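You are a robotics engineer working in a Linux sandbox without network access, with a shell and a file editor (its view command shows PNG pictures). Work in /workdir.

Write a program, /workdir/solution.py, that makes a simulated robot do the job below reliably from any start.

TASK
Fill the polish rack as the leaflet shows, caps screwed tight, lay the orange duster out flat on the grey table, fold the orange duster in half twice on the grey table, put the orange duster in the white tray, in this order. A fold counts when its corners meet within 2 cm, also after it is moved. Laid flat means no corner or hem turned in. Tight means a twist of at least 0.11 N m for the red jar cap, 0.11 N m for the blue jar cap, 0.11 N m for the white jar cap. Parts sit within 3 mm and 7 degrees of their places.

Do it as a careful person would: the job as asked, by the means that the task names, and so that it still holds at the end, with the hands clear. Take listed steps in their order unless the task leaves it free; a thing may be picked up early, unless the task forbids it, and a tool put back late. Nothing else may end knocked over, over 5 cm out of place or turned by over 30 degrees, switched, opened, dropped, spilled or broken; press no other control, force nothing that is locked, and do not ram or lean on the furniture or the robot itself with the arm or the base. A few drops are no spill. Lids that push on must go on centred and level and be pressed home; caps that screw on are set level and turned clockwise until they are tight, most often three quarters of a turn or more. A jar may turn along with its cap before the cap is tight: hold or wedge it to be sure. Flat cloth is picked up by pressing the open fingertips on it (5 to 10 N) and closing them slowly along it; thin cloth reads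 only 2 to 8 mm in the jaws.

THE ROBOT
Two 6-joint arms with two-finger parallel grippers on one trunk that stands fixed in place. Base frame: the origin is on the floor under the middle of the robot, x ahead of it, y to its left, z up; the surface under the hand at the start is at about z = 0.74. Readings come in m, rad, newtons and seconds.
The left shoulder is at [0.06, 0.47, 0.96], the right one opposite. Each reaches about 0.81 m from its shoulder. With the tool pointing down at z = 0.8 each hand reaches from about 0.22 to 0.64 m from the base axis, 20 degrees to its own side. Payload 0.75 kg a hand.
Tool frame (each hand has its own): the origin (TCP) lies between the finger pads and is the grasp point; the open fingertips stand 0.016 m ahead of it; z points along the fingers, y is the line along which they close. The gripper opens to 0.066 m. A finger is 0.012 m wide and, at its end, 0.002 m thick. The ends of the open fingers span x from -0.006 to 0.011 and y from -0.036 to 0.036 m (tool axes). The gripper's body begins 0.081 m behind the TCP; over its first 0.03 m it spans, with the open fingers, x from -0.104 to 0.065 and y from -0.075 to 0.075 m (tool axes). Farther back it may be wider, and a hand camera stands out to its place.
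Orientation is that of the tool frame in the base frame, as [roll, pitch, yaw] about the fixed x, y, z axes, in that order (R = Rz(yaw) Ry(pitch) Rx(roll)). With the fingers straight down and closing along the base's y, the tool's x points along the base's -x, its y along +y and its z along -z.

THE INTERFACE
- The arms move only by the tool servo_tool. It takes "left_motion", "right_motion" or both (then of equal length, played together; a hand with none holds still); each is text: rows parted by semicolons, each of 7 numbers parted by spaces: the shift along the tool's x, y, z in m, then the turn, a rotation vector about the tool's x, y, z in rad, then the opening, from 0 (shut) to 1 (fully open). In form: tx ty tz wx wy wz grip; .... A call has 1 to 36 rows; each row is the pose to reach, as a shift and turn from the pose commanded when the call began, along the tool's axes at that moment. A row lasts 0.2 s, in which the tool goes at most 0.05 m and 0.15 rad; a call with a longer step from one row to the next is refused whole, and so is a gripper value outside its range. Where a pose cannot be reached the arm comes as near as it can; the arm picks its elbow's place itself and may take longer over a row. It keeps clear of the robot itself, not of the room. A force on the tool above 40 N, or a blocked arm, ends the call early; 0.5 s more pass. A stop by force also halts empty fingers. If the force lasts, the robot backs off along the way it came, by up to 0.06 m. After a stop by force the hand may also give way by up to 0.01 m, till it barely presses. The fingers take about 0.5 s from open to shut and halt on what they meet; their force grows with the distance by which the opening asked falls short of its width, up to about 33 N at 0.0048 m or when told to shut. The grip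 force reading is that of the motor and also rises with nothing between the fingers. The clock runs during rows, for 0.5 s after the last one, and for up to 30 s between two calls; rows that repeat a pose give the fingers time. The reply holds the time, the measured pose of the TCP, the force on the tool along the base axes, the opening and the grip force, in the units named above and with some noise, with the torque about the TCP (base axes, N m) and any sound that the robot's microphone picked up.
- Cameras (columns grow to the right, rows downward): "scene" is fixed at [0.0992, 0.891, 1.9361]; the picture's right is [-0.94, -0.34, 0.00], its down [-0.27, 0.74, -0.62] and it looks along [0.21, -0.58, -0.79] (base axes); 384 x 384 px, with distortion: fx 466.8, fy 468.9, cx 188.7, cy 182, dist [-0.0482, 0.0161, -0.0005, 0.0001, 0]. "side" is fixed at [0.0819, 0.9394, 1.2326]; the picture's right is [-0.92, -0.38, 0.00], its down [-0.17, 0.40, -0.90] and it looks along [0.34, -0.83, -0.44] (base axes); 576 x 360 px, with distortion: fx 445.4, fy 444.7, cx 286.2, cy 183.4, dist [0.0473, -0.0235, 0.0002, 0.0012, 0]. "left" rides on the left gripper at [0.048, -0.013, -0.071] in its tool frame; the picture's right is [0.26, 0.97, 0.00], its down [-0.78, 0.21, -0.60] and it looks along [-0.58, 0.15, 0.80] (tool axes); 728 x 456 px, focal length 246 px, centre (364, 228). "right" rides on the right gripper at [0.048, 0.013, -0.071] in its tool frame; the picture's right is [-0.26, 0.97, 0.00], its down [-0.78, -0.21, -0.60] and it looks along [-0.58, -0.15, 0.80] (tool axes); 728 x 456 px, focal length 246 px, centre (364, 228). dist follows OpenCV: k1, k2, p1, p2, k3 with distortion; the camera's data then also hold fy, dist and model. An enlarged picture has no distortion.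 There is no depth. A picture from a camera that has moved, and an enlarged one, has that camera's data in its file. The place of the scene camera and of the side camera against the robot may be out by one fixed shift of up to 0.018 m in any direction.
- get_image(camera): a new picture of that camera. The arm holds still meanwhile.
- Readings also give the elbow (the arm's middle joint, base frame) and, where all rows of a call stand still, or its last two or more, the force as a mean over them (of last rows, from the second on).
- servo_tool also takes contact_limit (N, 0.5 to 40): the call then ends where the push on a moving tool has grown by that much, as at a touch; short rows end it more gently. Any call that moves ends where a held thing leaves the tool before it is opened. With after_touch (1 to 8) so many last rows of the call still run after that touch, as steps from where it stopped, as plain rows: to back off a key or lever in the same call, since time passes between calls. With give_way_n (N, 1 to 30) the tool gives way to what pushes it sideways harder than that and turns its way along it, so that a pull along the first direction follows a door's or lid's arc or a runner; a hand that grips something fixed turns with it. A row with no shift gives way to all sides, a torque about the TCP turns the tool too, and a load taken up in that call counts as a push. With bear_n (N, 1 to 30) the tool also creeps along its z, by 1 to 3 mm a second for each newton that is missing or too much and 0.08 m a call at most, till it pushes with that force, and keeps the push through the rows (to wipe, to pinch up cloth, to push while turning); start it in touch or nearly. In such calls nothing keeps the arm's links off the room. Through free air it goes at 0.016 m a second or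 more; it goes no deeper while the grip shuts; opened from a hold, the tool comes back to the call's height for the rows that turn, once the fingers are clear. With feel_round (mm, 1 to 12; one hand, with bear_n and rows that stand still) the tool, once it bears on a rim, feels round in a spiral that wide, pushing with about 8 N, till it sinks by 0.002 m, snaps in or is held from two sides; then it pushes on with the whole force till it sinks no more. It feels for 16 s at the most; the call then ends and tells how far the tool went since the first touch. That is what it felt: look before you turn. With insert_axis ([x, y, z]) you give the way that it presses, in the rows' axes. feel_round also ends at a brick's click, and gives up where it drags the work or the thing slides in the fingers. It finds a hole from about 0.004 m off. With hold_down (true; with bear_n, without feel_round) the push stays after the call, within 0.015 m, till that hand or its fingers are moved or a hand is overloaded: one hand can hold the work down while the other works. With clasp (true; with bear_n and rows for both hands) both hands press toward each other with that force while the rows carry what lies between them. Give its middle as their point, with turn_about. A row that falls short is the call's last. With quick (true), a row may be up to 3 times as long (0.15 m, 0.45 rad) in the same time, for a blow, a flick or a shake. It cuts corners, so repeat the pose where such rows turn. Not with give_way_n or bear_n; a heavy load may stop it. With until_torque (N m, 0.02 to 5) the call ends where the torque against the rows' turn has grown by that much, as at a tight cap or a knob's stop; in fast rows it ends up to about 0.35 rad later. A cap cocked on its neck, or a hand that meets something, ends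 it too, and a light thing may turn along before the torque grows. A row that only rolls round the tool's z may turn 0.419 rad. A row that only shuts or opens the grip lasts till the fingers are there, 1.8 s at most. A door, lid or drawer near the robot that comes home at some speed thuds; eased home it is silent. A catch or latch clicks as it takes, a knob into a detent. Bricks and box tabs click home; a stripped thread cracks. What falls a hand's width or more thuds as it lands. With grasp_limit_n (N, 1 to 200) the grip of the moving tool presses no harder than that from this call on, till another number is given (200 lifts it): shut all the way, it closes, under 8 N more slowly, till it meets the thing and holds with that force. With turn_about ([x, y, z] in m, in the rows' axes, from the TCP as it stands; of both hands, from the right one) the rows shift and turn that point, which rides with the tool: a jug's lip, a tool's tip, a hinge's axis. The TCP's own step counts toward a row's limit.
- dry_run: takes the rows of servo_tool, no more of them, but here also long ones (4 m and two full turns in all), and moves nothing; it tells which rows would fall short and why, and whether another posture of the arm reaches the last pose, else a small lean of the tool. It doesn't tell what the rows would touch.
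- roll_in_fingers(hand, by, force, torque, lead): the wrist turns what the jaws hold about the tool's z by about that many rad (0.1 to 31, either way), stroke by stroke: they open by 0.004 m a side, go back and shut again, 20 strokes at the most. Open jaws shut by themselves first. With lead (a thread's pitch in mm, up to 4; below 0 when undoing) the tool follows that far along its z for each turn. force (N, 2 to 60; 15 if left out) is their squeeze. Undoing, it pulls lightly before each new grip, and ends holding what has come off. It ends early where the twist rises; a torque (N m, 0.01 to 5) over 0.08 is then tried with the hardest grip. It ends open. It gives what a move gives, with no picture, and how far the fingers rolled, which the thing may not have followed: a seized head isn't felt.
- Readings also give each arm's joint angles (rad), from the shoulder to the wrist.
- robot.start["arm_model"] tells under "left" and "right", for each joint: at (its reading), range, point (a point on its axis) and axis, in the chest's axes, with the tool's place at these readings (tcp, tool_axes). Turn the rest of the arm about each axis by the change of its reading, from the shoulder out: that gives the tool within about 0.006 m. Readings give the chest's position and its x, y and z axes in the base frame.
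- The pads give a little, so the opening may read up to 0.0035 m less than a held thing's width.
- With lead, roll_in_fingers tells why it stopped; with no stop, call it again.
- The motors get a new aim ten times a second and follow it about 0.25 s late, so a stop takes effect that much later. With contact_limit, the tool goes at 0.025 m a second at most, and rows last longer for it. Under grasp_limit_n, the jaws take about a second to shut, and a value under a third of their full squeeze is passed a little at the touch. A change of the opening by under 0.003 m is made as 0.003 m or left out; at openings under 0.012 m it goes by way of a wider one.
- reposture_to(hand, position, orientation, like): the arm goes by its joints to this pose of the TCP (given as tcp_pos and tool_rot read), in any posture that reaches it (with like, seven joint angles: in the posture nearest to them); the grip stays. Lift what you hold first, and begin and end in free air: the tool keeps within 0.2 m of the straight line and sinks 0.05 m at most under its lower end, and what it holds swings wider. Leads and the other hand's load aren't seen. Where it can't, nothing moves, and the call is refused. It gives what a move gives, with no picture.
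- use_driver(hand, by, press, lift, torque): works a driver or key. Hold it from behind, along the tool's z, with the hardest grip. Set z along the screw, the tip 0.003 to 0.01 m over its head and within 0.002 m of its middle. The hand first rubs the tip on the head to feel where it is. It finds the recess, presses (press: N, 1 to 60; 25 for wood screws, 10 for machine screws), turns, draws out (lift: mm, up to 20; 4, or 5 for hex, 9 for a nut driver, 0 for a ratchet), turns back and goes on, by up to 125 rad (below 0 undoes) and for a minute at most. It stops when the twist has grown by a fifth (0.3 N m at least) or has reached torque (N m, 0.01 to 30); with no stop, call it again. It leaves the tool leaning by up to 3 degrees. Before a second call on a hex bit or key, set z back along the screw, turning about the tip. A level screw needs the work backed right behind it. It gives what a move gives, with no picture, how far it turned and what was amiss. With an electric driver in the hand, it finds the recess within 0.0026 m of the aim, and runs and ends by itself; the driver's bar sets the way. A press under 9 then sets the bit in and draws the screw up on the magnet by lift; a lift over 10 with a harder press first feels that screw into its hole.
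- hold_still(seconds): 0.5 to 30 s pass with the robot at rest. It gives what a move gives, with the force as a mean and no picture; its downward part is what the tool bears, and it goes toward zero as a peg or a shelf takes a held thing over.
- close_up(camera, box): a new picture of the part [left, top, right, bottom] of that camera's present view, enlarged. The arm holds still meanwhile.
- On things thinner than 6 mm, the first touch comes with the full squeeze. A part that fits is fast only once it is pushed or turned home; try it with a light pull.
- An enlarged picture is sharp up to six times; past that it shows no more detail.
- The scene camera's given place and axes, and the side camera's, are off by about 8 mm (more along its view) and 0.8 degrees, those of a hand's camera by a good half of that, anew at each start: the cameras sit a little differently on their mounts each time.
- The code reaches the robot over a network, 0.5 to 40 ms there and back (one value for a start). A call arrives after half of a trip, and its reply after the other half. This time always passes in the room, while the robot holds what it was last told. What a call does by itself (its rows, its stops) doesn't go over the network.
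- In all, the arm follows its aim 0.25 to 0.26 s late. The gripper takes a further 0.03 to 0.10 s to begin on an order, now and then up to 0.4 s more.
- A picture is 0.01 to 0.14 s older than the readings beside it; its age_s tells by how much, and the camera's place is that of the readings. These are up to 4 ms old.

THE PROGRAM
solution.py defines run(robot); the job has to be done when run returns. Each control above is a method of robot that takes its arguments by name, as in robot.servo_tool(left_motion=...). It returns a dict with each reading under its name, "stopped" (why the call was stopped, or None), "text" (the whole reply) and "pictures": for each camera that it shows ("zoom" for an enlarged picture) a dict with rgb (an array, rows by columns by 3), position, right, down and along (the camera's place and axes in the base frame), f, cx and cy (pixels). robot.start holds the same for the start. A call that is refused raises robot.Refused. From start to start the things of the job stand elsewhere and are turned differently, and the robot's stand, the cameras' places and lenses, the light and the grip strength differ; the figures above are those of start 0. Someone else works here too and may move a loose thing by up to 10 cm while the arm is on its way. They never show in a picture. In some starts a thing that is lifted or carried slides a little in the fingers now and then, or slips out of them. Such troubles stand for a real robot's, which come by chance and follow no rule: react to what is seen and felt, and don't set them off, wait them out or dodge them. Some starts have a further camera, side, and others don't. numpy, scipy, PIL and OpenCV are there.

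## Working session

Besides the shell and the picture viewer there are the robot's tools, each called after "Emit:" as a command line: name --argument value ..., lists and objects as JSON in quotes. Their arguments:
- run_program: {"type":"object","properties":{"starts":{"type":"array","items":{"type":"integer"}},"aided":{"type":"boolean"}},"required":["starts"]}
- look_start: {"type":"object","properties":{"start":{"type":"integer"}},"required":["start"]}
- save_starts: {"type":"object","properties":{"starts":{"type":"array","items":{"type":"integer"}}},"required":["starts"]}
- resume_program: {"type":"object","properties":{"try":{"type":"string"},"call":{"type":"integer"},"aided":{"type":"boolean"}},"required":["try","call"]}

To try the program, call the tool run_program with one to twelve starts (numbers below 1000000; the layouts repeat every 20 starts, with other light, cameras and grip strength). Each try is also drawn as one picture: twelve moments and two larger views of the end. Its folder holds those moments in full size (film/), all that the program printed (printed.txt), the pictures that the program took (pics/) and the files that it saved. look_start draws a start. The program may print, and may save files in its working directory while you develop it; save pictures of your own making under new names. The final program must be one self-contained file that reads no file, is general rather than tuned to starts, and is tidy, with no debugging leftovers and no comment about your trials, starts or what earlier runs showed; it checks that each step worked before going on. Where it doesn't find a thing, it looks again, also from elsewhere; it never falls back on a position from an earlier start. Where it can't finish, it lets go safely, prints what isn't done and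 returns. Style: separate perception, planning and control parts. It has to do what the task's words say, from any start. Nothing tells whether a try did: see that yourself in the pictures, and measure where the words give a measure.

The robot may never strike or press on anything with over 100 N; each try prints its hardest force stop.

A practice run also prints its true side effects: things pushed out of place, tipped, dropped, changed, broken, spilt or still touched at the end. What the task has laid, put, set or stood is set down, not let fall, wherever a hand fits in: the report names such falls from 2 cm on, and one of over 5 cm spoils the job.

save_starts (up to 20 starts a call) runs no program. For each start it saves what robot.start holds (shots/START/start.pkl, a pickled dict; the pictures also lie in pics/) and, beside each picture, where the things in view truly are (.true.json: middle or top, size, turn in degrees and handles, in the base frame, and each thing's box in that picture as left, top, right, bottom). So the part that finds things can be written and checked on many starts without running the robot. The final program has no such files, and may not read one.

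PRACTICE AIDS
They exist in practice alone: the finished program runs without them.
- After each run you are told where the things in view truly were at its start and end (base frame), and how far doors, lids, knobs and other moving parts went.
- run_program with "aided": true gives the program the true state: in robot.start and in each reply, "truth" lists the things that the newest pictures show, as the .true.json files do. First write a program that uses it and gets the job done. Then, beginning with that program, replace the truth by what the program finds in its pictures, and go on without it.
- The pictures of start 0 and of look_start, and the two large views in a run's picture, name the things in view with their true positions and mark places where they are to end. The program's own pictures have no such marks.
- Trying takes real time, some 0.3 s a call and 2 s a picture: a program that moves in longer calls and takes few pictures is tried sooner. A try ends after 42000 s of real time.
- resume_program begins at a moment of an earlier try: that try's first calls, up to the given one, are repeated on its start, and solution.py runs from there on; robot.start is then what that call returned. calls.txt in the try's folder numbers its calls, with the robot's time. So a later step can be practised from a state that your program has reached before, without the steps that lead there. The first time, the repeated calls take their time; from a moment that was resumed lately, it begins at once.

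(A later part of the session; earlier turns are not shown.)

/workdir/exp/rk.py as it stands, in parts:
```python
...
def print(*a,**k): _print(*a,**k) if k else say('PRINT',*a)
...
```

View /workdir/runs/127_start658/film.png

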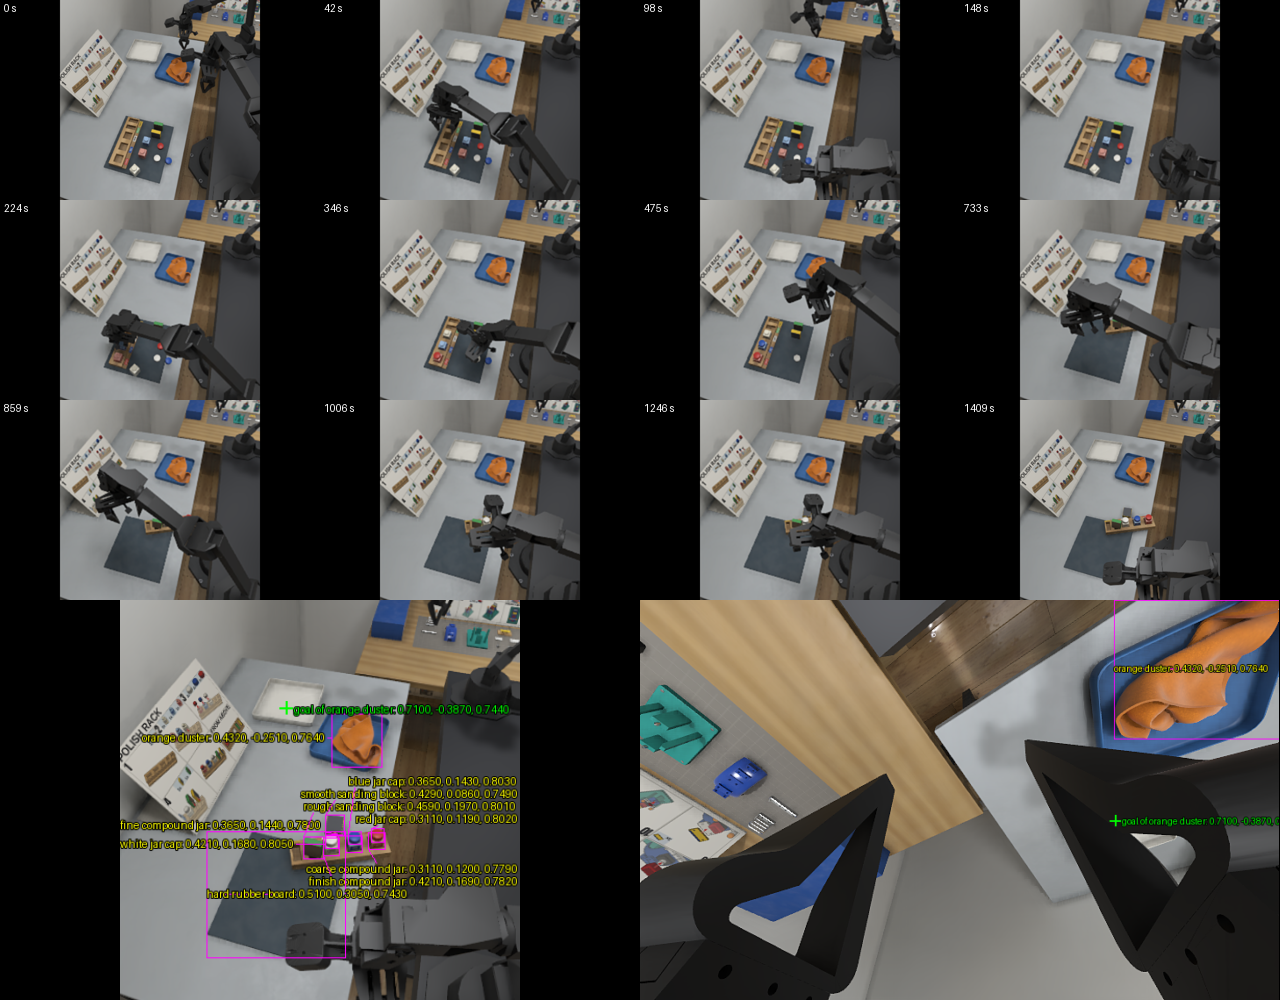

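```bash
cd /workdir && cat src/k_rack_job.py src/j_job.py src/m_run.py
```

```text
SAFE_HEIGHT = MAT + 0.085
FULL_FORCE = 200
# With this grip the pads slip on a cap once it is well past tight.
CAP_FORCE = 17
TIGHT_TWIST = 0.11
POCKET_DEPTH = RACK_TOP - RACK_FLOOR
STROKE_START, STROKE_END = 2.6, -2.1


class RackWork:
    """Fills the rack with the left hand."""

    def __init__(self, bench):
        self.bench, self.body, self.arm = bench, bench.body, bench.body.left
        self.parts = leaflet_parts()
        self.seated = []
        self.ground = bench.rack @ pose(position=[-0.11, 0.03, 0.02])
        self.grip = self.taken_from = None

    def seat(self, part, depth=CAP_SET):
        rise = JAR.size[2] - depth if part.form is CAP else 0
        return self.bench.rack @ pose(position=[POCKET_X, POCKETS[part.pocket], RACK_FLOOR + rise])

    def obstacles(self, but):
        boxes = [(self.bench.rack, RACK_SIZE)]
        for part in self.parts:
            if part is not but and part.frame is not None:
                boxes += solid_boxes(part.form, self.seat(part, CAP_TIGHT) if part in self.seated else part.frame)
        return boxes

    def rise(self):
        """Lifts the hand clear of everything on the mat."""
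        lift = SAFE_HEIGHT - apply(self.arm.tool, PAD)[2]
        if lift > 0.004:
            self.body.move({self.arm: nearest_reachable(self.arm, shifted(self.arm.tool, lift * Z))}, speed=0.12)

    def register_rack(self, view):
        """Takes the rack's pose from a view; tells whether the view showed it."""
        contents = [apply(inv(self.bench.rack) @ self.seat(part, CAP_TIGHT), part.form.points) for part in self.seated]
        rack = refit_rack(view, self.bench.rack, contents)
        if rack is not None:
            self.bench.rack = rack
            for points in contents:
                view.hide(apply(rack, points))
        return rack is not None

    def views_of(self, points, sides):
        views = []
        for side in sides:
            self.body.move({self.arm: vantage(self.arm, points, heading(side))}, grip=1, rest=2)
            views.append(self.body.look(self.arm, points, 0.03))
        return views

    def survey(self, wanted):
        """Finds the rack and the loose parts, looking closer, farther and from other sides until the wanted part shows."""
        self.rise()
        for widen, sides in ((0, (0.0, 2.2, -2.2)), (0.08, (3.1, 1.5, -1.5)), (0.16, (0.7, -0.7, 2.6))):
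            ground = apply(self.ground, along_outline(rectangle(0, 0, 0.28 + widen, 0.36 + widen, 0), 0.06)[0])
            views = self.views_of(ground, sides)
            if not any([self.register_rack(view) for view in views[::-1]]):
                self.bench.search_rack(self.arm)
            taken = [apply(self.bench.rack, RACK_OUTLINE)]
            for part in self.parts:
                if part not in self.seated:
                    part.frame = find_part(views, part, ground.mean(axis=0), 0.28, taken)
                    taken += [] if part.frame is None else [apply(part.frame, part.form.points)]
            for top in top_candidates(views, wanted, ground.mean(axis=0), 0.28, taken)[:2]:
                if wanted.frame is None:
                    wanted.frame = find_part(self.views_of(top + rectangle(0, 0, 0.1, 0.1, 0), sides), wanted, top, 0.04, taken)
            if wanted.frame is not None:
                return
        raise Setback(f"the {wanted.name} was not found")

    def hover_over(self, part):
        """Brings the open hand over the part and looks, until the part stands where the hand expects it."""
        for _ in range(5):
            grip = choose_grip(self.arm, part, self.seat(part), self.obstacles(part))
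            taking = part.frame @ grip.tool
            hover = shifted(taking, -taking[:3, 2] * (SAFE_HEIGHT - apply(taking, PAD)[2]))
            self.rise()
            self.body.move({self.arm: nearest_reachable(self.arm, hover)}, grip=1, rest=2)
            view = self.body.look(self.arm, apply(part.frame, part.form.points), 0.02)
            fit = best_pose([view], part.form, [part.frame], part.frame, tilt=0.01)
            if fit.matched < 0.6 or fit.visible < 0.4:
                self.survey(part)
                continue
            moved, part.frame = norm(fit.frame[:3, 3] - part.frame[:3, 3]), fit.frame
            if moved < 0.01:
                return grip
        raise Setback(f"the {part.name} could not be made out")

    def take(self, part, grip):
        """Grips the part and lifts it a little."""
        taking = part.frame @ grip.tool
        gap = max(part.form.size[2] - part.form.shoulder - 0.008, 0) + part.form.bite + 0.005
        target, way = apply(taking, PAD), taking[:3, 2]
        self.body.move({self.arm: shifted(taking, -(gap + 0.006) * way)}, speed=0.1, grip=grip.opening / FULL_OPENING)
        self.body.creep(self.arm, PAD, target, way, [gap])
        self.body.line_up(self.arm, PAD, target, way, within=0.0012)
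        if self.body.creep(self.arm, PAD, target, way, [0.55 * gap, 0.004, 0, 0]) > 0.004:
            raise Setback(f"the fingers met something on their way to the {part.name}")
        self.body.line_up(self.arm, PAD, target, way, within=0.0012)
        self.body.set_grip([self.arm], 0, grasp_limit_n=CAP_FORCE if part.form is CAP else FULL_FORCE)
        self.grip = Grip(inv(squared_in_jaws(inv(self.arm.tool) @ part.frame, grip)), grip.width, grip.opening)
        self.check_hold(part)
        self.taken_from = self.arm.tool
        self.body.move({self.arm: shifted(self.arm.tool, 0.014 * Z)}, speed=0.06, rest=1)
        self.see_in_hand(part)

    def check_hold(self, part):
        if not -0.005 < self.arm.opening - self.grip.width < 0.004:
            raise Setback(f"the {part.name} is not between the fingers")

    def see_in_hand(self, part):
        """Measures how the part sits in the fingers."""
        self.check_hold(part)
        expected = self.arm.tool @ inv(self.grip.tool)
        view = self.body.look(self.arm, apply(expected, part.form.points), 0.008)
        fit = fit_in_hand(view, part.form, expected)
        if fit.matched < 0.6:
            raise Setback(f"the {part.name} sits askew in the fingers")
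        self.grip.tool = inv(fit.frame) @ view.tool

    def cross_to(self, part, goal):
        """Carries the part over to a pose of the tool, as low as is safe."""
        outline = [along_outline(rectangle(0, 0, *part.form.size[:2], z), 0.008)[0] for z in (0, 0.015)]
        way = lowest_crossing(self.arm, goal, apply(inv(self.grip.tool), np.vstack(outline)), self.obstacles(part))
        if self.body.move({self.arm: way[0]}, speed=0.1) or self.body.follow({self.arm: way[1:]}, speed=0.1):
            raise Setback(f"the way with the {part.name} was cut short")

    def carry(self, part, depth):
        """Holds the part over its seat and looks at both, until neither has shifted; returns the seat's pose."""
        for _ in range(4):
            cost, seat = choose_turn(self.arm, part.form, self.seat(part), self.grip, self.arm.joints[5], self.obstacles(part))
            if cost == np.inf:
                raise Setback(f"the {part.name} cannot be set into its place as it is held")
            turn, goal = inv(self.seat(part)) @ seat, shifted(seat @ self.grip.tool, (depth + 0.014) * Z)
            self.cross_to(part, goal)
            self.body.move({self.arm: shifted(goal, -0.004 * Z)}, speed=0.08, rest=2)
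            self.see_in_hand(part)
            view = self.body.look(self.arm)
            view.hide(apply(view.tool @ inv(self.grip.tool), part.form.points))
            if not self.register_rack(view):
                raise Setback("the rack is not where it was")
            seat = self.seat(part) @ turn
            miss = inv(seat) @ self.arm.tool @ inv(self.grip.tool)
            if norm(miss[:2, 3]) < 0.008 and np.all(np.abs(rotvec(miss[:3, :3])) < [0.05, 0.05, 1 if part.form is CAP else 0.03]):
                return seat
        raise Setback(f"the {part.name} cannot be brought over its place")

    def lower(self, part, seat, depth):
        """Lowers the held part in, feeling for the way where it catches; tells whether it is then seen to sit."""
        foot, target = inv(self.grip.tool)[:3, 3], seat[:3, 3]
        twist = rotvec(seat[:3, :3] @ self.grip.tool[:3, :3] @ self.arm.tool[:3, :3].T)[2]
        if part.form is not CAP and abs(twist) > 0.008:
            self.body.roll(self.arm, -twist)
        self.body.creep(self.arm, foot, target, -Z, [depth + 0.006, depth + 0.003, depth + 0.003])
        self.body.line_up(self.arm, foot, target - 0.0005 * X, -Z)
        if self.body.stir_down(self.arm, foot, target + max(depth - 0.007, 0) * Z - 0.0005 * X) > 0.003:
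            self.body.feel_in(self.arm)
        if self.body.creep(self.arm, foot, target, -Z, [0.003, -0.001]) > 0.55 * depth:
            return False
        return fit_in_seat(self.body.look(self.arm, apply(seat, part.form.points), 0.012), part, seat) is not None

    def set_in(self, part):
        depth = CAP_SET if part.form is CAP else POCKET_DEPTH
        for _ in range(4):
            seat = self.carry(part, depth)
            if self.lower(part, seat, depth):
                self.taken_from = None
                return
            self.body.move({self.arm: shifted(seat @ self.grip.tool, (depth + 0.014) * Z)}, speed=0.05, rest=1)
            self.see_in_hand(part)
        raise Setback(f"the {part.name} does not go into its place")

    def grip_cap_anew(self, cap, turned):
        """Opens the fingers, rolls the wrist back and grips the cap squarely."""
        self.body.set_grip([self.arm], CAP.size[0] + 0.011)
        target = apply(self.seat(cap), (CAP.size[2] - CAP.bite + 0.001 - min(turned * THREAD_LEAD, CAP_TIGHT - CAP_SET)) * Z)
        tool = pose(downward(self.arm.bearing_to(target) + STROKE_START), target + FINGERTIP * Z)
        for _ in range(4):
            if norm(self.arm.tool[:3, 3] - tool[:3, 3]) > 0.003 or angle_between(self.arm.tool[:3, 2], -Z) > 0.035:
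                self.body.move({self.arm: shifted(tool, 0.005 * Z)}, turn_rate=0.72)
                self.body.creep(self.arm, FINGERTIP * Z, target, -Z, [0, 0])
            while self.arm.joints[5] < STROKE_START - 0.3:
                self.body.roll(self.arm, max(self.arm.joints[5] - STROKE_START, -1.7))
            self.body.line_up(self.arm, FINGERTIP * Z, target, -Z)
            if norm(apply(self.arm.tool, FINGERTIP * Z) - target) < 0.003:
                break
        self.body.set_grip([self.arm], 0, grasp_limit_n=CAP_FORCE + max(0.0, turned - 12))
        if abs(self.arm.opening - CAP.size[0]) > 0.004:
            raise Setback(f"the {cap.name} is not on its jar")

    def tighten(self, friction):
        """Turns on in small steps; tells whether the cap resists, twice over, with well more than the twist asked for."""
        twists = [self.arm.twist - friction]
        while len(twists) < 7 and abs(self.arm.opening - CAP.size[0]) < 0.003:
            self.body.roll(self.arm, 0.1)
            twists.append(self.arm.twist - friction)
            if np.mean(sorted(twists)[-2:]) > TIGHT_TWIST + 0.08:
                return True
        return np.median(twists) > TIGHT_TWIST + 0.02

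    def screw_tight(self, cap, held_true):
        """Turns the cap stroke by stroke until it is tight."""
        turned, idle_twists = 0.0, [0.05]
        while turned < 20:
            if not held_true or self.arm.joints[5] < STROKE_END + 0.3:
                self.grip_cap_anew(cap, turned)
            start, friction = self.arm.joints[5], max(0.04, np.median(idle_twists))
            stopped = self.body.roll(self.arm, min(start - STROKE_END, 1.7), THREAD_LEAD, 0.14 if turned < 7 else 0.08, until_torque=0.12)
            if abs(self.arm.opening - CAP.size[0]) > 0.004:
                raise Setback(f"the fingers slipped off the {cap.name}")
            held_true = not stopped and self.arm.twist < friction + 0.09
            if held_true:
                idle_twists.append(self.arm.twist)
            elif self.tighten(friction):
                return
            turned += start - self.arm.joints[5]
        raise Setback(f"the {cap.name} does not get tight")

    def put_down(self, part):
        """Sets the held part down where it was taken from."""
        self.cross_to(part, shifted(self.taken_from, 0.018 * Z))
        points = apply(inv(self.grip.tool), part.form.points)
        lowest = points[np.argmin(points @ self.taken_from[2, :3])]
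        ground = at_height(apply(self.taken_from, lowest), apply(part.frame, part.form.points)[:, 2].min())
        self.body.creep(self.arm, lowest, ground, -Z, [0.006, 0.001])
        self.taken_from = None

    def let_go(self, part):
        """Opens the fingers and lifts the hand away; a part that is not in its place is first put down."""
        for _ in range(3):
            with contextlib.suppress(Setback):
                if self.taken_from is not None and self.arm.opening > 0.012:
                    self.put_down(part)
        self.taken_from = None
        self.body.set_grip([self.arm], self.arm.opening + 0.008)
        if apply(self.arm.tool, PAD)[2] < SAFE_HEIGHT - 0.02:
            back = shifted(self.arm.tool, -0.028 * self.arm.tool[:3, 2])
            self.body.move({self.arm: nearest_reachable(self.arm, back)}, speed=0.08)
        self.rise()

    def height_over_seat(self, part):
        """Looks at the part's place; returns how high over its seat the part stands there, or None if it does not."""
        self.body.set_grip([self.arm], FULL_OPENING)
        for side in (None, 3.1, 0.0):
            if side is not None:
                self.body.move({self.arm: vantage(self.arm, apply(self.bench.rack, RACK_OUTLINE), heading(side))}, rest=2)
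            if self.register_rack(self.body.look(self.arm)):
                seat = self.seat(part, CAP_TIGHT)
                frame = fit_in_seat(self.body.look(self.arm, apply(seat, part.form.points), 0.015), part, seat)
                if frame is not None:
                    part.frame = frame
                    return (inv(seat) @ frame)[2, 3]
        part.frame = None
        return None

    def put_in(self, part):
        on_jar = False
        for _ in range(6):
            tight = part.form is not CAP
            try:
                if not on_jar:
                    if part.frame is None:
                        self.survey(part)
                    self.take(part, self.hover_over(part))
                    self.set_in(part)
                if part.form is CAP:
                    held = inv(self.grip.tool)
                    self.screw_tight(part, not on_jar and angle_between(held[:3, 2], -Z) < 0.06 and norm(held[:2, 3]) < 0.002)
                    tight = True
            except Setback as setback:
                print(f"Trying again, as {setback}.")
            self.let_go(part)
            height = self.height_over_seat(part)
            if tight and height is not None and height < 0.002:
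                self.seated.append(part)
                return
            on_jar = part.form is CAP and height is not None
        raise Setback(f"the {part.name} would not go into its place")

    def fill(self):
        self.body.move({self.arm: nearest_reachable(self.arm, pose(downward(), apply(self.bench.rack, [-0.02, 0, 0.12])))})
        self.body.warm_up(self.arm)
        for part in self.parts:
            self.put_in(part)
# ======================================================================================
# The job
# ======================================================================================

class Bench:
    """Knows where the rack, the dish and the tray stand, and calibrates the arms on them."""

    def __init__(self, body):
        self.body = body
        self.rack = self.dish = self.tray = None

    def view_of(self, arm, points, side=None):
        """A picture of the points from one hand, with the other one out of the way."""
        goals = {arm: vantage(arm, points, side)}
        for other in set(self.body.arms) - {arm}:
            if min(norm(other.tool[:3, 3] - place) for place in (goals[arm][:3, 3], np.mean(points, axis=0))) < 0.38:
                goals[other] = parking(other)
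        self.body.move(goals, grip=1, rest=1)
        return self.body.look(arm)

    def clear_hands(self):
        """Lifts the hands and parks them, open."""
        for arm in self.body.arms:
            with contextlib.suppress(Setback):
                lift = max(0, TABLE + 0.15 - arm.tool[2, 3])
                self.body.move({arm: nearest_reachable(arm, shifted(arm.tool, lift * Z))}, speed=0.1, grip=1)
                self.body.move({arm: parking(arm)})

    def search_rack(self, arm):
        for y, lean in ((0.35, 0.45), (0.35, 0.2), (0.15, 0.45), (0.55, 0.45), (0.35, 0.7), (-0.05, 0.6)):
            self.body.move({arm: pose(downward(0, lean), [0.36, y, TABLE + 0.28])}, grip=1, rest=2)
            guess = RACK.guesses(self.body.look(arm), [0.5, y, MAT], 0.28)[0]
            rack = RACK.spot(self.body.look(arm, apply(guess, RACK_OUTLINE), 0.04), guess)
            if rack is not None:
                self.rack = rack_pose(*rack[:2, 3], bearing(rack[:3, 0]))
                return
        raise Setback("the rack was not found")

    def locate(self, pattern, place, reach=0.19):
        """Finds the dish or the tray within reach of a place, and measures it from over its middle."""
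        for side, shift in itertools.product((None, Y), ([0, 0, 0], [0, 0.1, 0], [0, -0.1, 0], [-0.1, 0, 0])):
            centre = at_height(place, TABLE) + shift
            frame = find_tray(self.view_of(self.body.right, centre + pattern.box(0.05), side), pattern, centre, 0.2)
            if frame is not None and norm((frame[:3, 3] - place)[:2]) < reach:
                frame = find_tray(self.view_of(self.body.right, apply(frame, pattern.box(0.015)), side), pattern, frame[:3, 3], 0.11)
                if frame is not None:
                    return frame
        raise Setback(f"the {pattern.name} was not found")

    def sight(self, arm, pattern, frames, free, sightings):
        """Views a pattern from many postures; tells whether one set of the arm's errors explains nearly all views."""
        misfit, earlier = [], len(sightings)
        for tool in calibration_poses(arm, pattern, frames[pattern], 10 if pattern is RACK else 7):
            if arm.reaches(tool, 0):
                self.body.move({arm: tool}, rest=3)
                view = self.body.look(arm, apply(frames[pattern], pattern.marks), 0.025 if len(sightings) > 2 else 0.06)
                frame = pattern.spot(view, frames[pattern])
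                if frame is not None:
                    sightings.append((view, pattern, view.project(apply(frame, pattern.marks))))
                    misfit = calibrate(arm, sightings, frames, free)
        return len(sightings) - earlier >= (7 if pattern is RACK else 4) and np.sort(misfit)[-2] < 1.5

    def prepare_left(self):
        left, right = self.body.arms
        self.body.move({right: parking(right)})
        for _ in range(3):
            self.search_rack(left)
            frames = {RACK: self.rack}
            if self.sight(left, RACK, frames, RACK, []):
                self.rack = frames[RACK]
                return
        raise Setback("the left arm could not be calibrated")

    def prepare_right(self):
        """The rack ties the right arm to the left one, and the dish gives it its height over the table."""
        left, right = self.body.arms
        for _ in range(3):
            self.body.move({left: parking(left)})
            frames, sightings = {RACK: self.rack}, []
            if self.sight(right, RACK, frames, None, sightings):
                frames[DISH] = self.locate(DISH, right.shoulder + [0.35, 0.17, 0], 0.35)
                if self.sight(right, DISH, frames, DISH, sightings):
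                    self.dish = frames[DISH]
                    self.body.move({right: parking(right)})
                    return
            self.body.move({right: parking(right)})
            self.search_rack(left)
        raise Setback("the right arm could not be calibrated")



def run(robot):
    bench = Bench(Body(robot))
    rack_work, duster_done = None, False
    try:
        bench.prepare_left()
        bench.prepare_right()
        rack_work = RackWork(bench)
        rack_work.fill()
        DusterWork(bench).finish()
        duster_done = True
    except Setback as setback:
        print(f"Stopping, as {setback}.")
    bench.clear_hands()
    seated = [part.name for part in rack_work.seated] if rack_work else []
    undone = [f"the {part.name} is not in the rack" for part in leaflet_parts() if part.name not in seated]
    undone += [] if duster_done else ["the duster is not folded and put away"]
    print("Not done: " + "; ".join(undone) + "." if undone else "The rack is filled and the folded duster is in the tray.")
```

```bash
cd /workdir && awk '$2>465 && $2<740' runs/127_start658/calls.txt | awk '{printf "%s:%s:%s ", $1,$2,substr($4,1,3)}'; echo; cat > dev/mont.py <<'EOF'
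import sys,glob,cv2,numpy as np
run,a,b=sys.argv[1],int(sys.argv[2]),int(sys.argv[3])
fs=[f for f in sorted(glob.glob('/workdir/runs/%s*/pics/*.png'%run),key=lambda f:int(f.split('/')[-1].split('_')[0])) if a<=int(f.split('/')[-1].split('_')[0])<=b]
print(len(fs)); ims=[]
for f in fs[:24]:
    im=cv2.resize(cv2.imread(f),(420,263),interpolation=cv2.INTER_AREA); cv2.putText(im,f.split('/')[-1][:-4],(4,16),0,.55,(0,255,255),2); ims.append(im)
while len(ims)%4: ims.append(ims[0]*0)
cv2.imwrite('/workdir/view/m.png',np.vstack([np.hstack(ims[i:i+4]) for i in range(0,len(ims),4)]))
EOF
a=$(awk '$2>465{print $1; exit}' runs/127_start658/calls.txt); b=$(awk '$2>740{print $1; exit}' runs/127_start658/calls.txt); python3 dev/mont.py 127_start658 $a $b
```

```text
310:466.4:ser 311:466.4:clo 312:471.0:ser 313:471.0:clo 314:474.9:ser 315:475.0:clo 316:482.7:ser 317:482.8:clo 318:484.0:ser 319:485.1:ser 320:486.4:ser 321:487.3:ser 322:488.2:ser 323:489.5:ser 324:490.7:ser 325:490.7:clo 326:492.2:ser 327:494.9:ser 328:496.1:ser 329:496.1:clo 330:496.2:get 331:497.2:ser 332:498.1:ser 333:503.9:ser 334:504.8:ser 335:504.8:clo 336:506.0:ser 337:508.8:ser 338:509.9:ser 339:510.8:ser 340:512.6:ser 341:518.1:ser 342:521.2:ser 343:523.5:ser 344:524.7:ser 345:527.8:ser 346:530.9:ser 347:532.9:ser 348:533.8:ser 349:535.3:ser 350:538.5:ser 351:541.7:ser 352:545.4:ser 353:546.1:ser 354:546.9:ser 355:548.0:ser 356:548.9:ser 357:550.0:ser 358:550.1:get 359:550.2:clo 360:553.8:ser 361:553.8:clo 362:558.4:ser 363:558.4:clo 364:562.1:ser 365:562.1:clo 366:570.5:ser 367:572.8:ser 368:572.8:clo 369:577.2:ser 370:577.2:clo 371:581.1:ser 372:581.2:clo 373:587.2:ser 374:587.2:clo 375:592.0:ser 376:592.0:clo 377:596.6:ser 378:596.6:clo 379:603.3:ser 380:603.3:clo 381:604.5:ser 382:605.4:ser 383:606.6:ser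 384:607.7:ser 385:608.6:ser 386:610.2:ser 387:611.3:ser 388:611.3:clo 389:613.0:ser 390:615.1:ser 391:616.2:ser 392:616.3:clo 393:617.0:get 394:618.3:ser 395:622.3:ser 396:625.0:ser 397:626.5:ser 398:626.5:clo 399:627.2:get 400:628.4:ser 401:629.4:ser 402:630.3:ser 403:631.2:ser 404:632.2:ser 405:637.9:ser 406:654.6:ser 407:655.8:ser 408:657.1:ser 409:658.4:ser 410:658.4:clo 411:660.1:ser 412:664.0:ser 413:666.8:ser 414:668.9:ser 415:669.8:ser 416:670.7:ser 417:671.7:ser 418:672.8:ser 419:672.8:get 420:676.3:ser 421:676.4:get 422:680.3:ser 423:680.3:get 424:684.5:ser 425:684.6:clo 426:689.1:ser 427:689.1:clo 428:693.1:ser 429:693.1:clo 430:698.2:ser 431:698.2:get 432:699.5:clo 433:701.3:ser 434:701.3:get 435:702.7:clo 436:705.1:ser 437:705.1:get 438:706.4:clo 439:713.3:ser 440:714.6:ser 441:714.6:clo 442:718.8:ser 443:718.8:clo 444:723.0:ser 445:723.0:clo 446:727.8:ser 447:727.8:clo 448:732.6:ser 449:732.6:clo 450:737.1:ser 451:737.1:clo 
33
```

View /workdir/view/m.png

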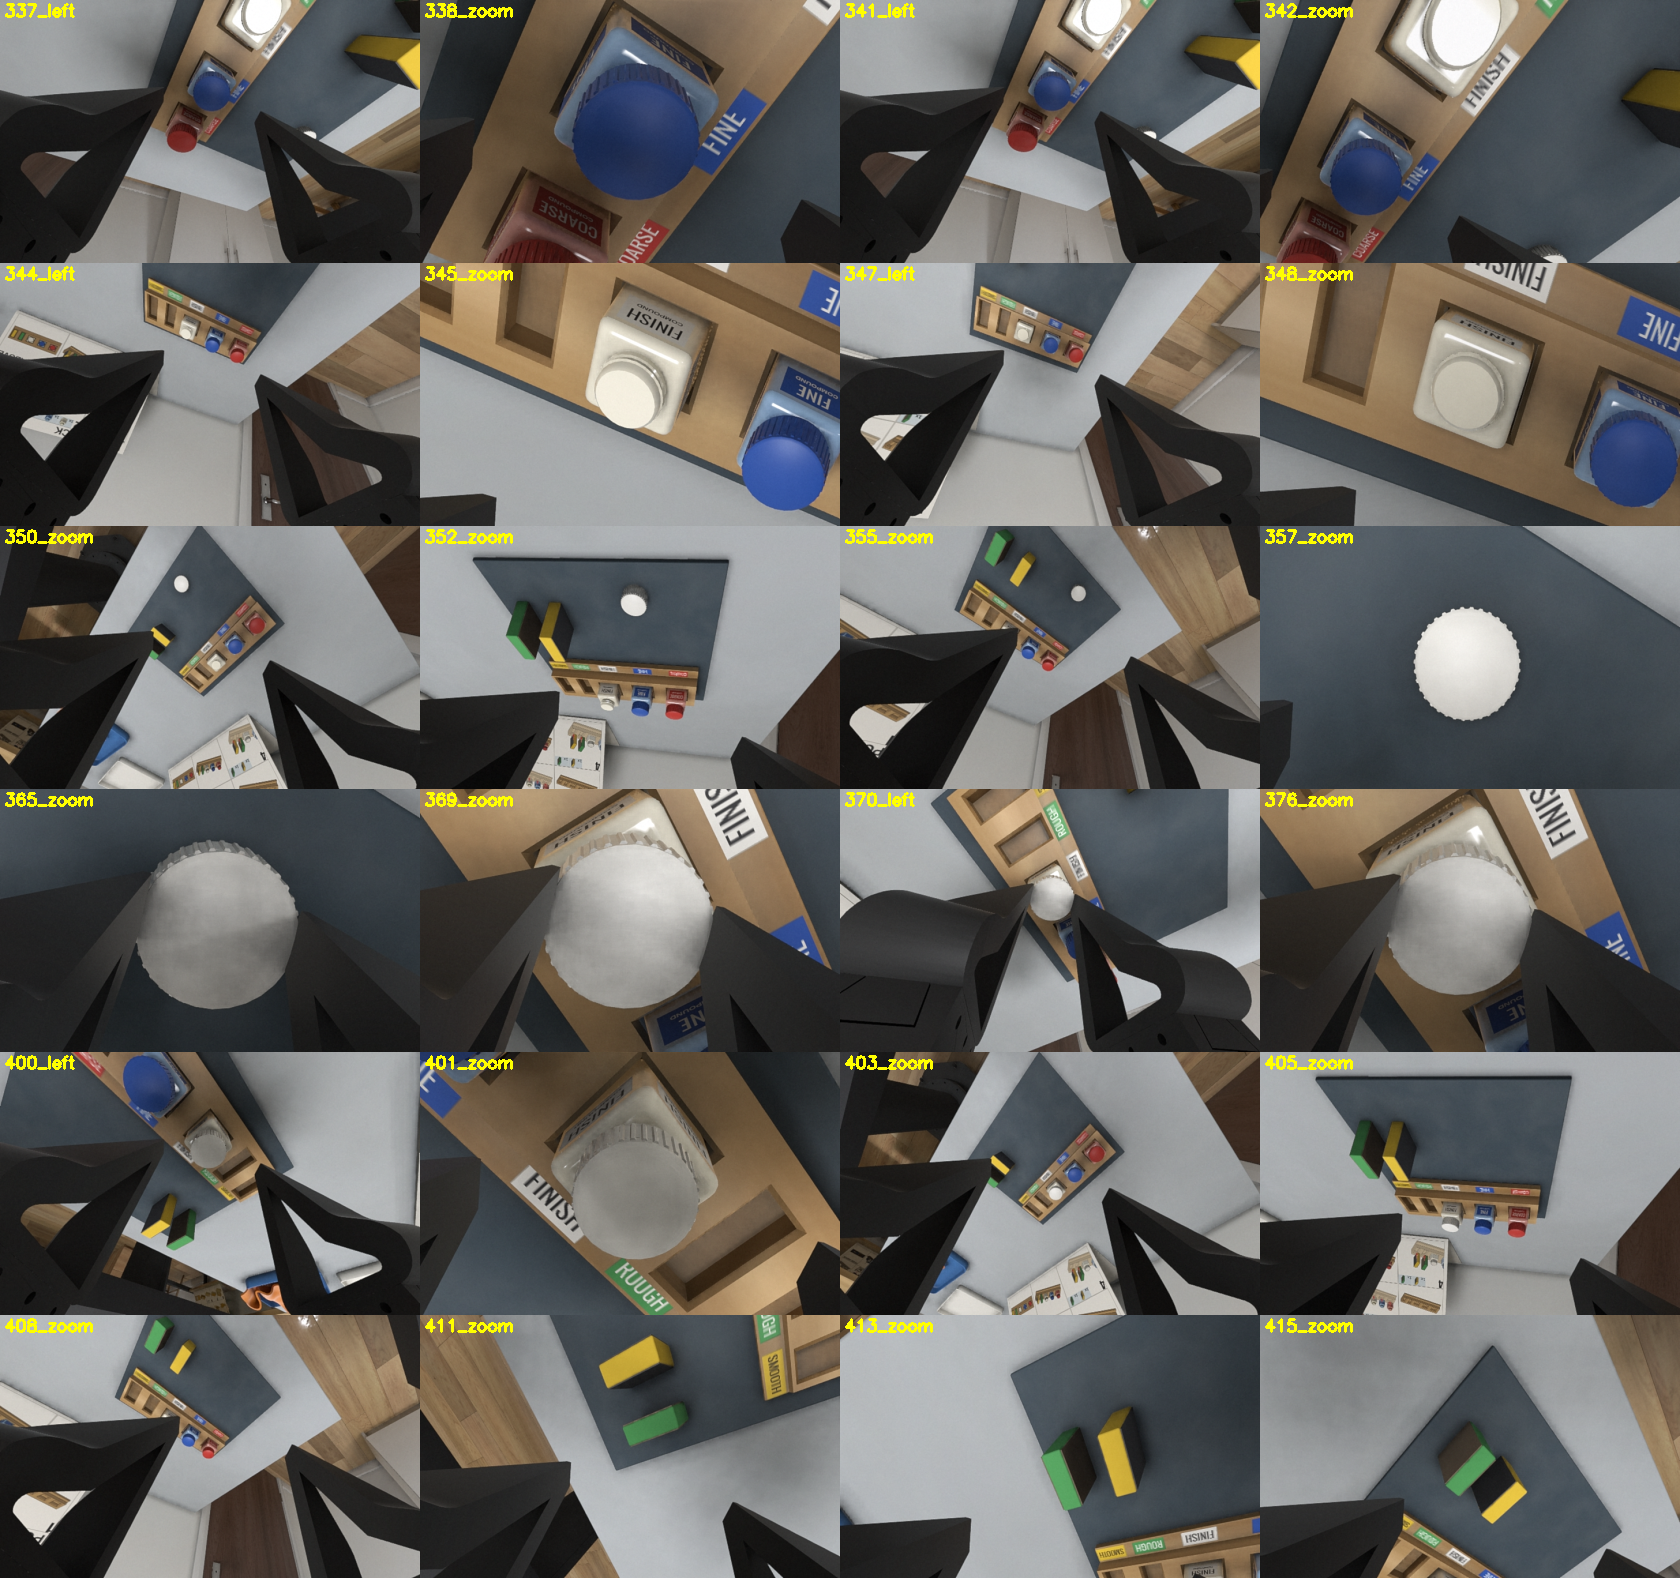

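```bash
cd /workdir && python3 dev/mont.py 127_start658 416 475; sed -n 150,282p src/b_control.py
```

```text
15
    """Both arms: turns poses into the robot's calls and keeps the readings up to date."""

    def __init__(self, robot):
        self.robot = robot
        self.left, self.right = self.arms = [Arm(side, robot.start) for side in ("left", "right")]

    def call(self, control, **arguments):
        try:
            reply = getattr(self.robot, control)(**arguments)
        except self.robot.Refused as refusal:
            raise Setback(f"{control} was refused: {refusal}") from refusal
        if "left_tcp_pos" in reply:
            for arm in self.arms:
                arm.read(reply)
        return reply

    def servo(self, rows, **options):
        """Plays rows of seven numbers, given for each arm; steps that are too long are halved."""
        tables = np.array([[[0, 0, 0, 0, 0, 0, arm.grip], *table] for arm, table in rows.items()])
        while True:
            steps = np.diff(tables, axis=1)
            long = np.flatnonzero(np.any((norm(steps[..., :3]) > 0.049) | (norm(steps[..., 3:6]) > 0.147), axis=0))
            if not len(long):
                break
            tables = np.insert(tables, long + 1, tables[:, long] + steps[:, long] / 2, axis=1)
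        motions = {arm.side + "_motion": "; ".join(" ".join(f"{value:.5f}" for value in row) for row in table[1:])
                   for arm, table in zip(rows, tables)}
        aims = [arm.inverse(arm.forward(arm.joints + arm.lag) @ nudge(table[-1])) for arm, table in zip(rows, tables)]
        reply = self.call("servo_tool", **motions, **options)
        for arm, table, aim in zip(rows, tables, aims):
            arm.grip = table[-1, 6]
            arm.lag = np.zeros(6) if reply["stopped"] or arm.joints[4] < 0.1 else wrap(aim - arm.joints)
        return reply

    def play(self, routes, grip=None, rest=0, pressing=False, **options):
        """Follows joint routes; returns why the robot stopped early, if it did."""
        while len(next(iter(routes.values()))):
            count = min(arm.rows_for_one_call(route) for arm, route in routes.items())
            rows, moves = {}, {}
            for arm, route in routes.items():
                leads = arm.lead(route[:count])
                origin = inv(arm.forward(arm.joints + arm.lag))
                steps = [origin @ arm.forward(joints) for joints in route[:count] + leads]
                steps += steps[-1:] * (rest if count == len(route) else 0)
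                rows[arm] = [[*step[:3, 3], *rotvec(step[:3, :3]), arm.grip if grip is None else grip] for step in steps]
                moves[arm] = arm.joints, arm.lag, route[count - 1], leads[-1]
            stopped = self.servo(rows, **options)["stopped"]
            if stopped:
                return stopped
            for arm in [] if pressing else routes:
                arm.note_arrival(*moves[arm])
            routes = {arm: route[count:] for arm, route in routes.items()}
        return None

    def trace(self, routes, speed=0.19, turn_rate=0.6, **options):
        """Follows joint routes of uneven steps at an even pace, all arms in step."""
        times = np.r_[0, np.cumsum(np.max([arm.durations(route, speed, turn_rate) for arm, route in routes.items()], axis=0) + 0.01)]
        moments = np.linspace(0, times[-1], int(times[-1] / ROW_SECONDS) + 2)[1:]
        return self.play({arm: interp1d(times, [arm.joints, *route], axis=0)(moments) for arm, route in routes.items()}, **options)

    def follow(self, paths, speed=0.19, turn_rate=0.6, **options):
        """Takes each arm through its list of poses, all arms in step."""
        count = 1
        for arm, frames in paths.items():
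            if not all(arm.reaches(frame, -0.02, np.pi) for frame in frames):
                raise Setback(f"the {arm.side} hand cannot reach {np.round(frames[-1][:3, 3], 3)}")
            seconds = 6 * arm.durations(arm.route(frames, 6 * len(frames)), speed, turn_rate).max()
            count = max(count, int(np.ceil(seconds / ROW_SECONDS)))
        return self.play({arm: arm.route(frames, count * len(frames)) for arm, frames in paths.items()}, **options)

    def move(self, goals, **options):
        return self.follow({arm: [frame] for arm, frame in goals.items()}, **options)

    def line_up(self, arm, point, target, way, within=0.0008):
        """Brings a point of the tool onto the line that runs along the way through the target."""
        for _ in range(4):
            miss = target - apply(arm.tool, point)
            across = miss - miss @ way * way
            if norm(across) < within:
                return
            self.move({arm: arm.aimed(point, target - miss + across, way)}, rest=1)

    def creep(self, arm, point, target, way, gaps):
        """Takes a point of the tool along the way to a target, pausing at the gaps; returns how far it fell short."""
        for gap in gaps:
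            if (target - apply(arm.tool, point)) @ way > gap + 0.001:
                self.move({arm: arm.aimed(point, target - gap * way, way)}, speed=0.03, rest=1)
            if (target - apply(arm.tool, point)) @ way > gap + 0.007:
                break
        return (target - apply(arm.tool, point)) @ way

    def stir_down(self, arm, point, target):
        """Lowers a point of the tool to a target in small circles, so that it does not stick on a chamfer."""
        start, goal = arm.joints, arm.solve(arm.aimed(point, target, -Z))
        route = []
        for k, share in enumerate(np.linspace(0, 1, MOST_ROWS - 1)[1:]):
            frame = arm.true_tool(start + share * (goal - start), arm.errors)
            offset = 0.0018 * heading(0.4 * np.pi * k) * (share < 1)
            route.append(arm.solve(arm.swung(frame, point, apply(frame, point) + offset)))
        self.play({arm: np.array(route)}, rest=1, pressing=True)
        return (apply(arm.tool, point) - target)[2]

    def warm_up(self, arm):
        """Moves to and fro a little, from which the arm learns its joints' friction."""
        for shift in [[0.006, 0.008, 0.012], [-0.006, -0.008, -0.012]] * 3:
            self.move({arm: shifted(arm.tool, shift)}, speed=0.03, rest=1)

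    def feel_in(self, arm):
        """Presses straight down and feels round until the held thing sinks into the hole under it."""
        axis = [float(value) for value in -arm.reported[2, :3]]
        self.servo({arm: [[0, 0, 0, 0, 0, 0, arm.grip]] * 3}, bear_n=6, feel_round=3, insert_axis=axis)
        arm.lag = np.zeros(6)

    def roll(self, arm, angle, lead=0.0, pace=0.14, **options):
        """Rolls the tool clockwise, advancing by `lead` for each radian; returns whether the robot stopped it."""
        angles = np.linspace(0, angle, int(abs(angle) / pace) + 2)[1:]
        return bool(self.servo({arm: [[0, 0, lead * turn, 0, 0, turn, arm.grip] for turn in angles]}, **options)["stopped"])

    def set_grip(self, arms, opening, rows=2, **options):
        """Moves only the fingers, to an opening in metres."""
        grip = float(np.clip(opening / FULL_OPENING, 0, 1))
        return self.servo({arm: [[0, 0, 0, 0, 0, 0, grip]] * rows for arm in arms}, **options)

    def look(self, arm, points=None, margin=0.02):
        """A picture from the hand's camera, enlarged round the points if any are given."""
        if points is None:
            picture = self.call("get_image", camera=arm.side)["pictures"][arm.side]
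        else:
            box = zoom_box(arm.tool @ arm.true_mount(arm.errors), points, margin)
            picture = self.call("close_up", camera=arm.side, box=box)["pictures"]["zoom"]
        return View(picture, arm)
```

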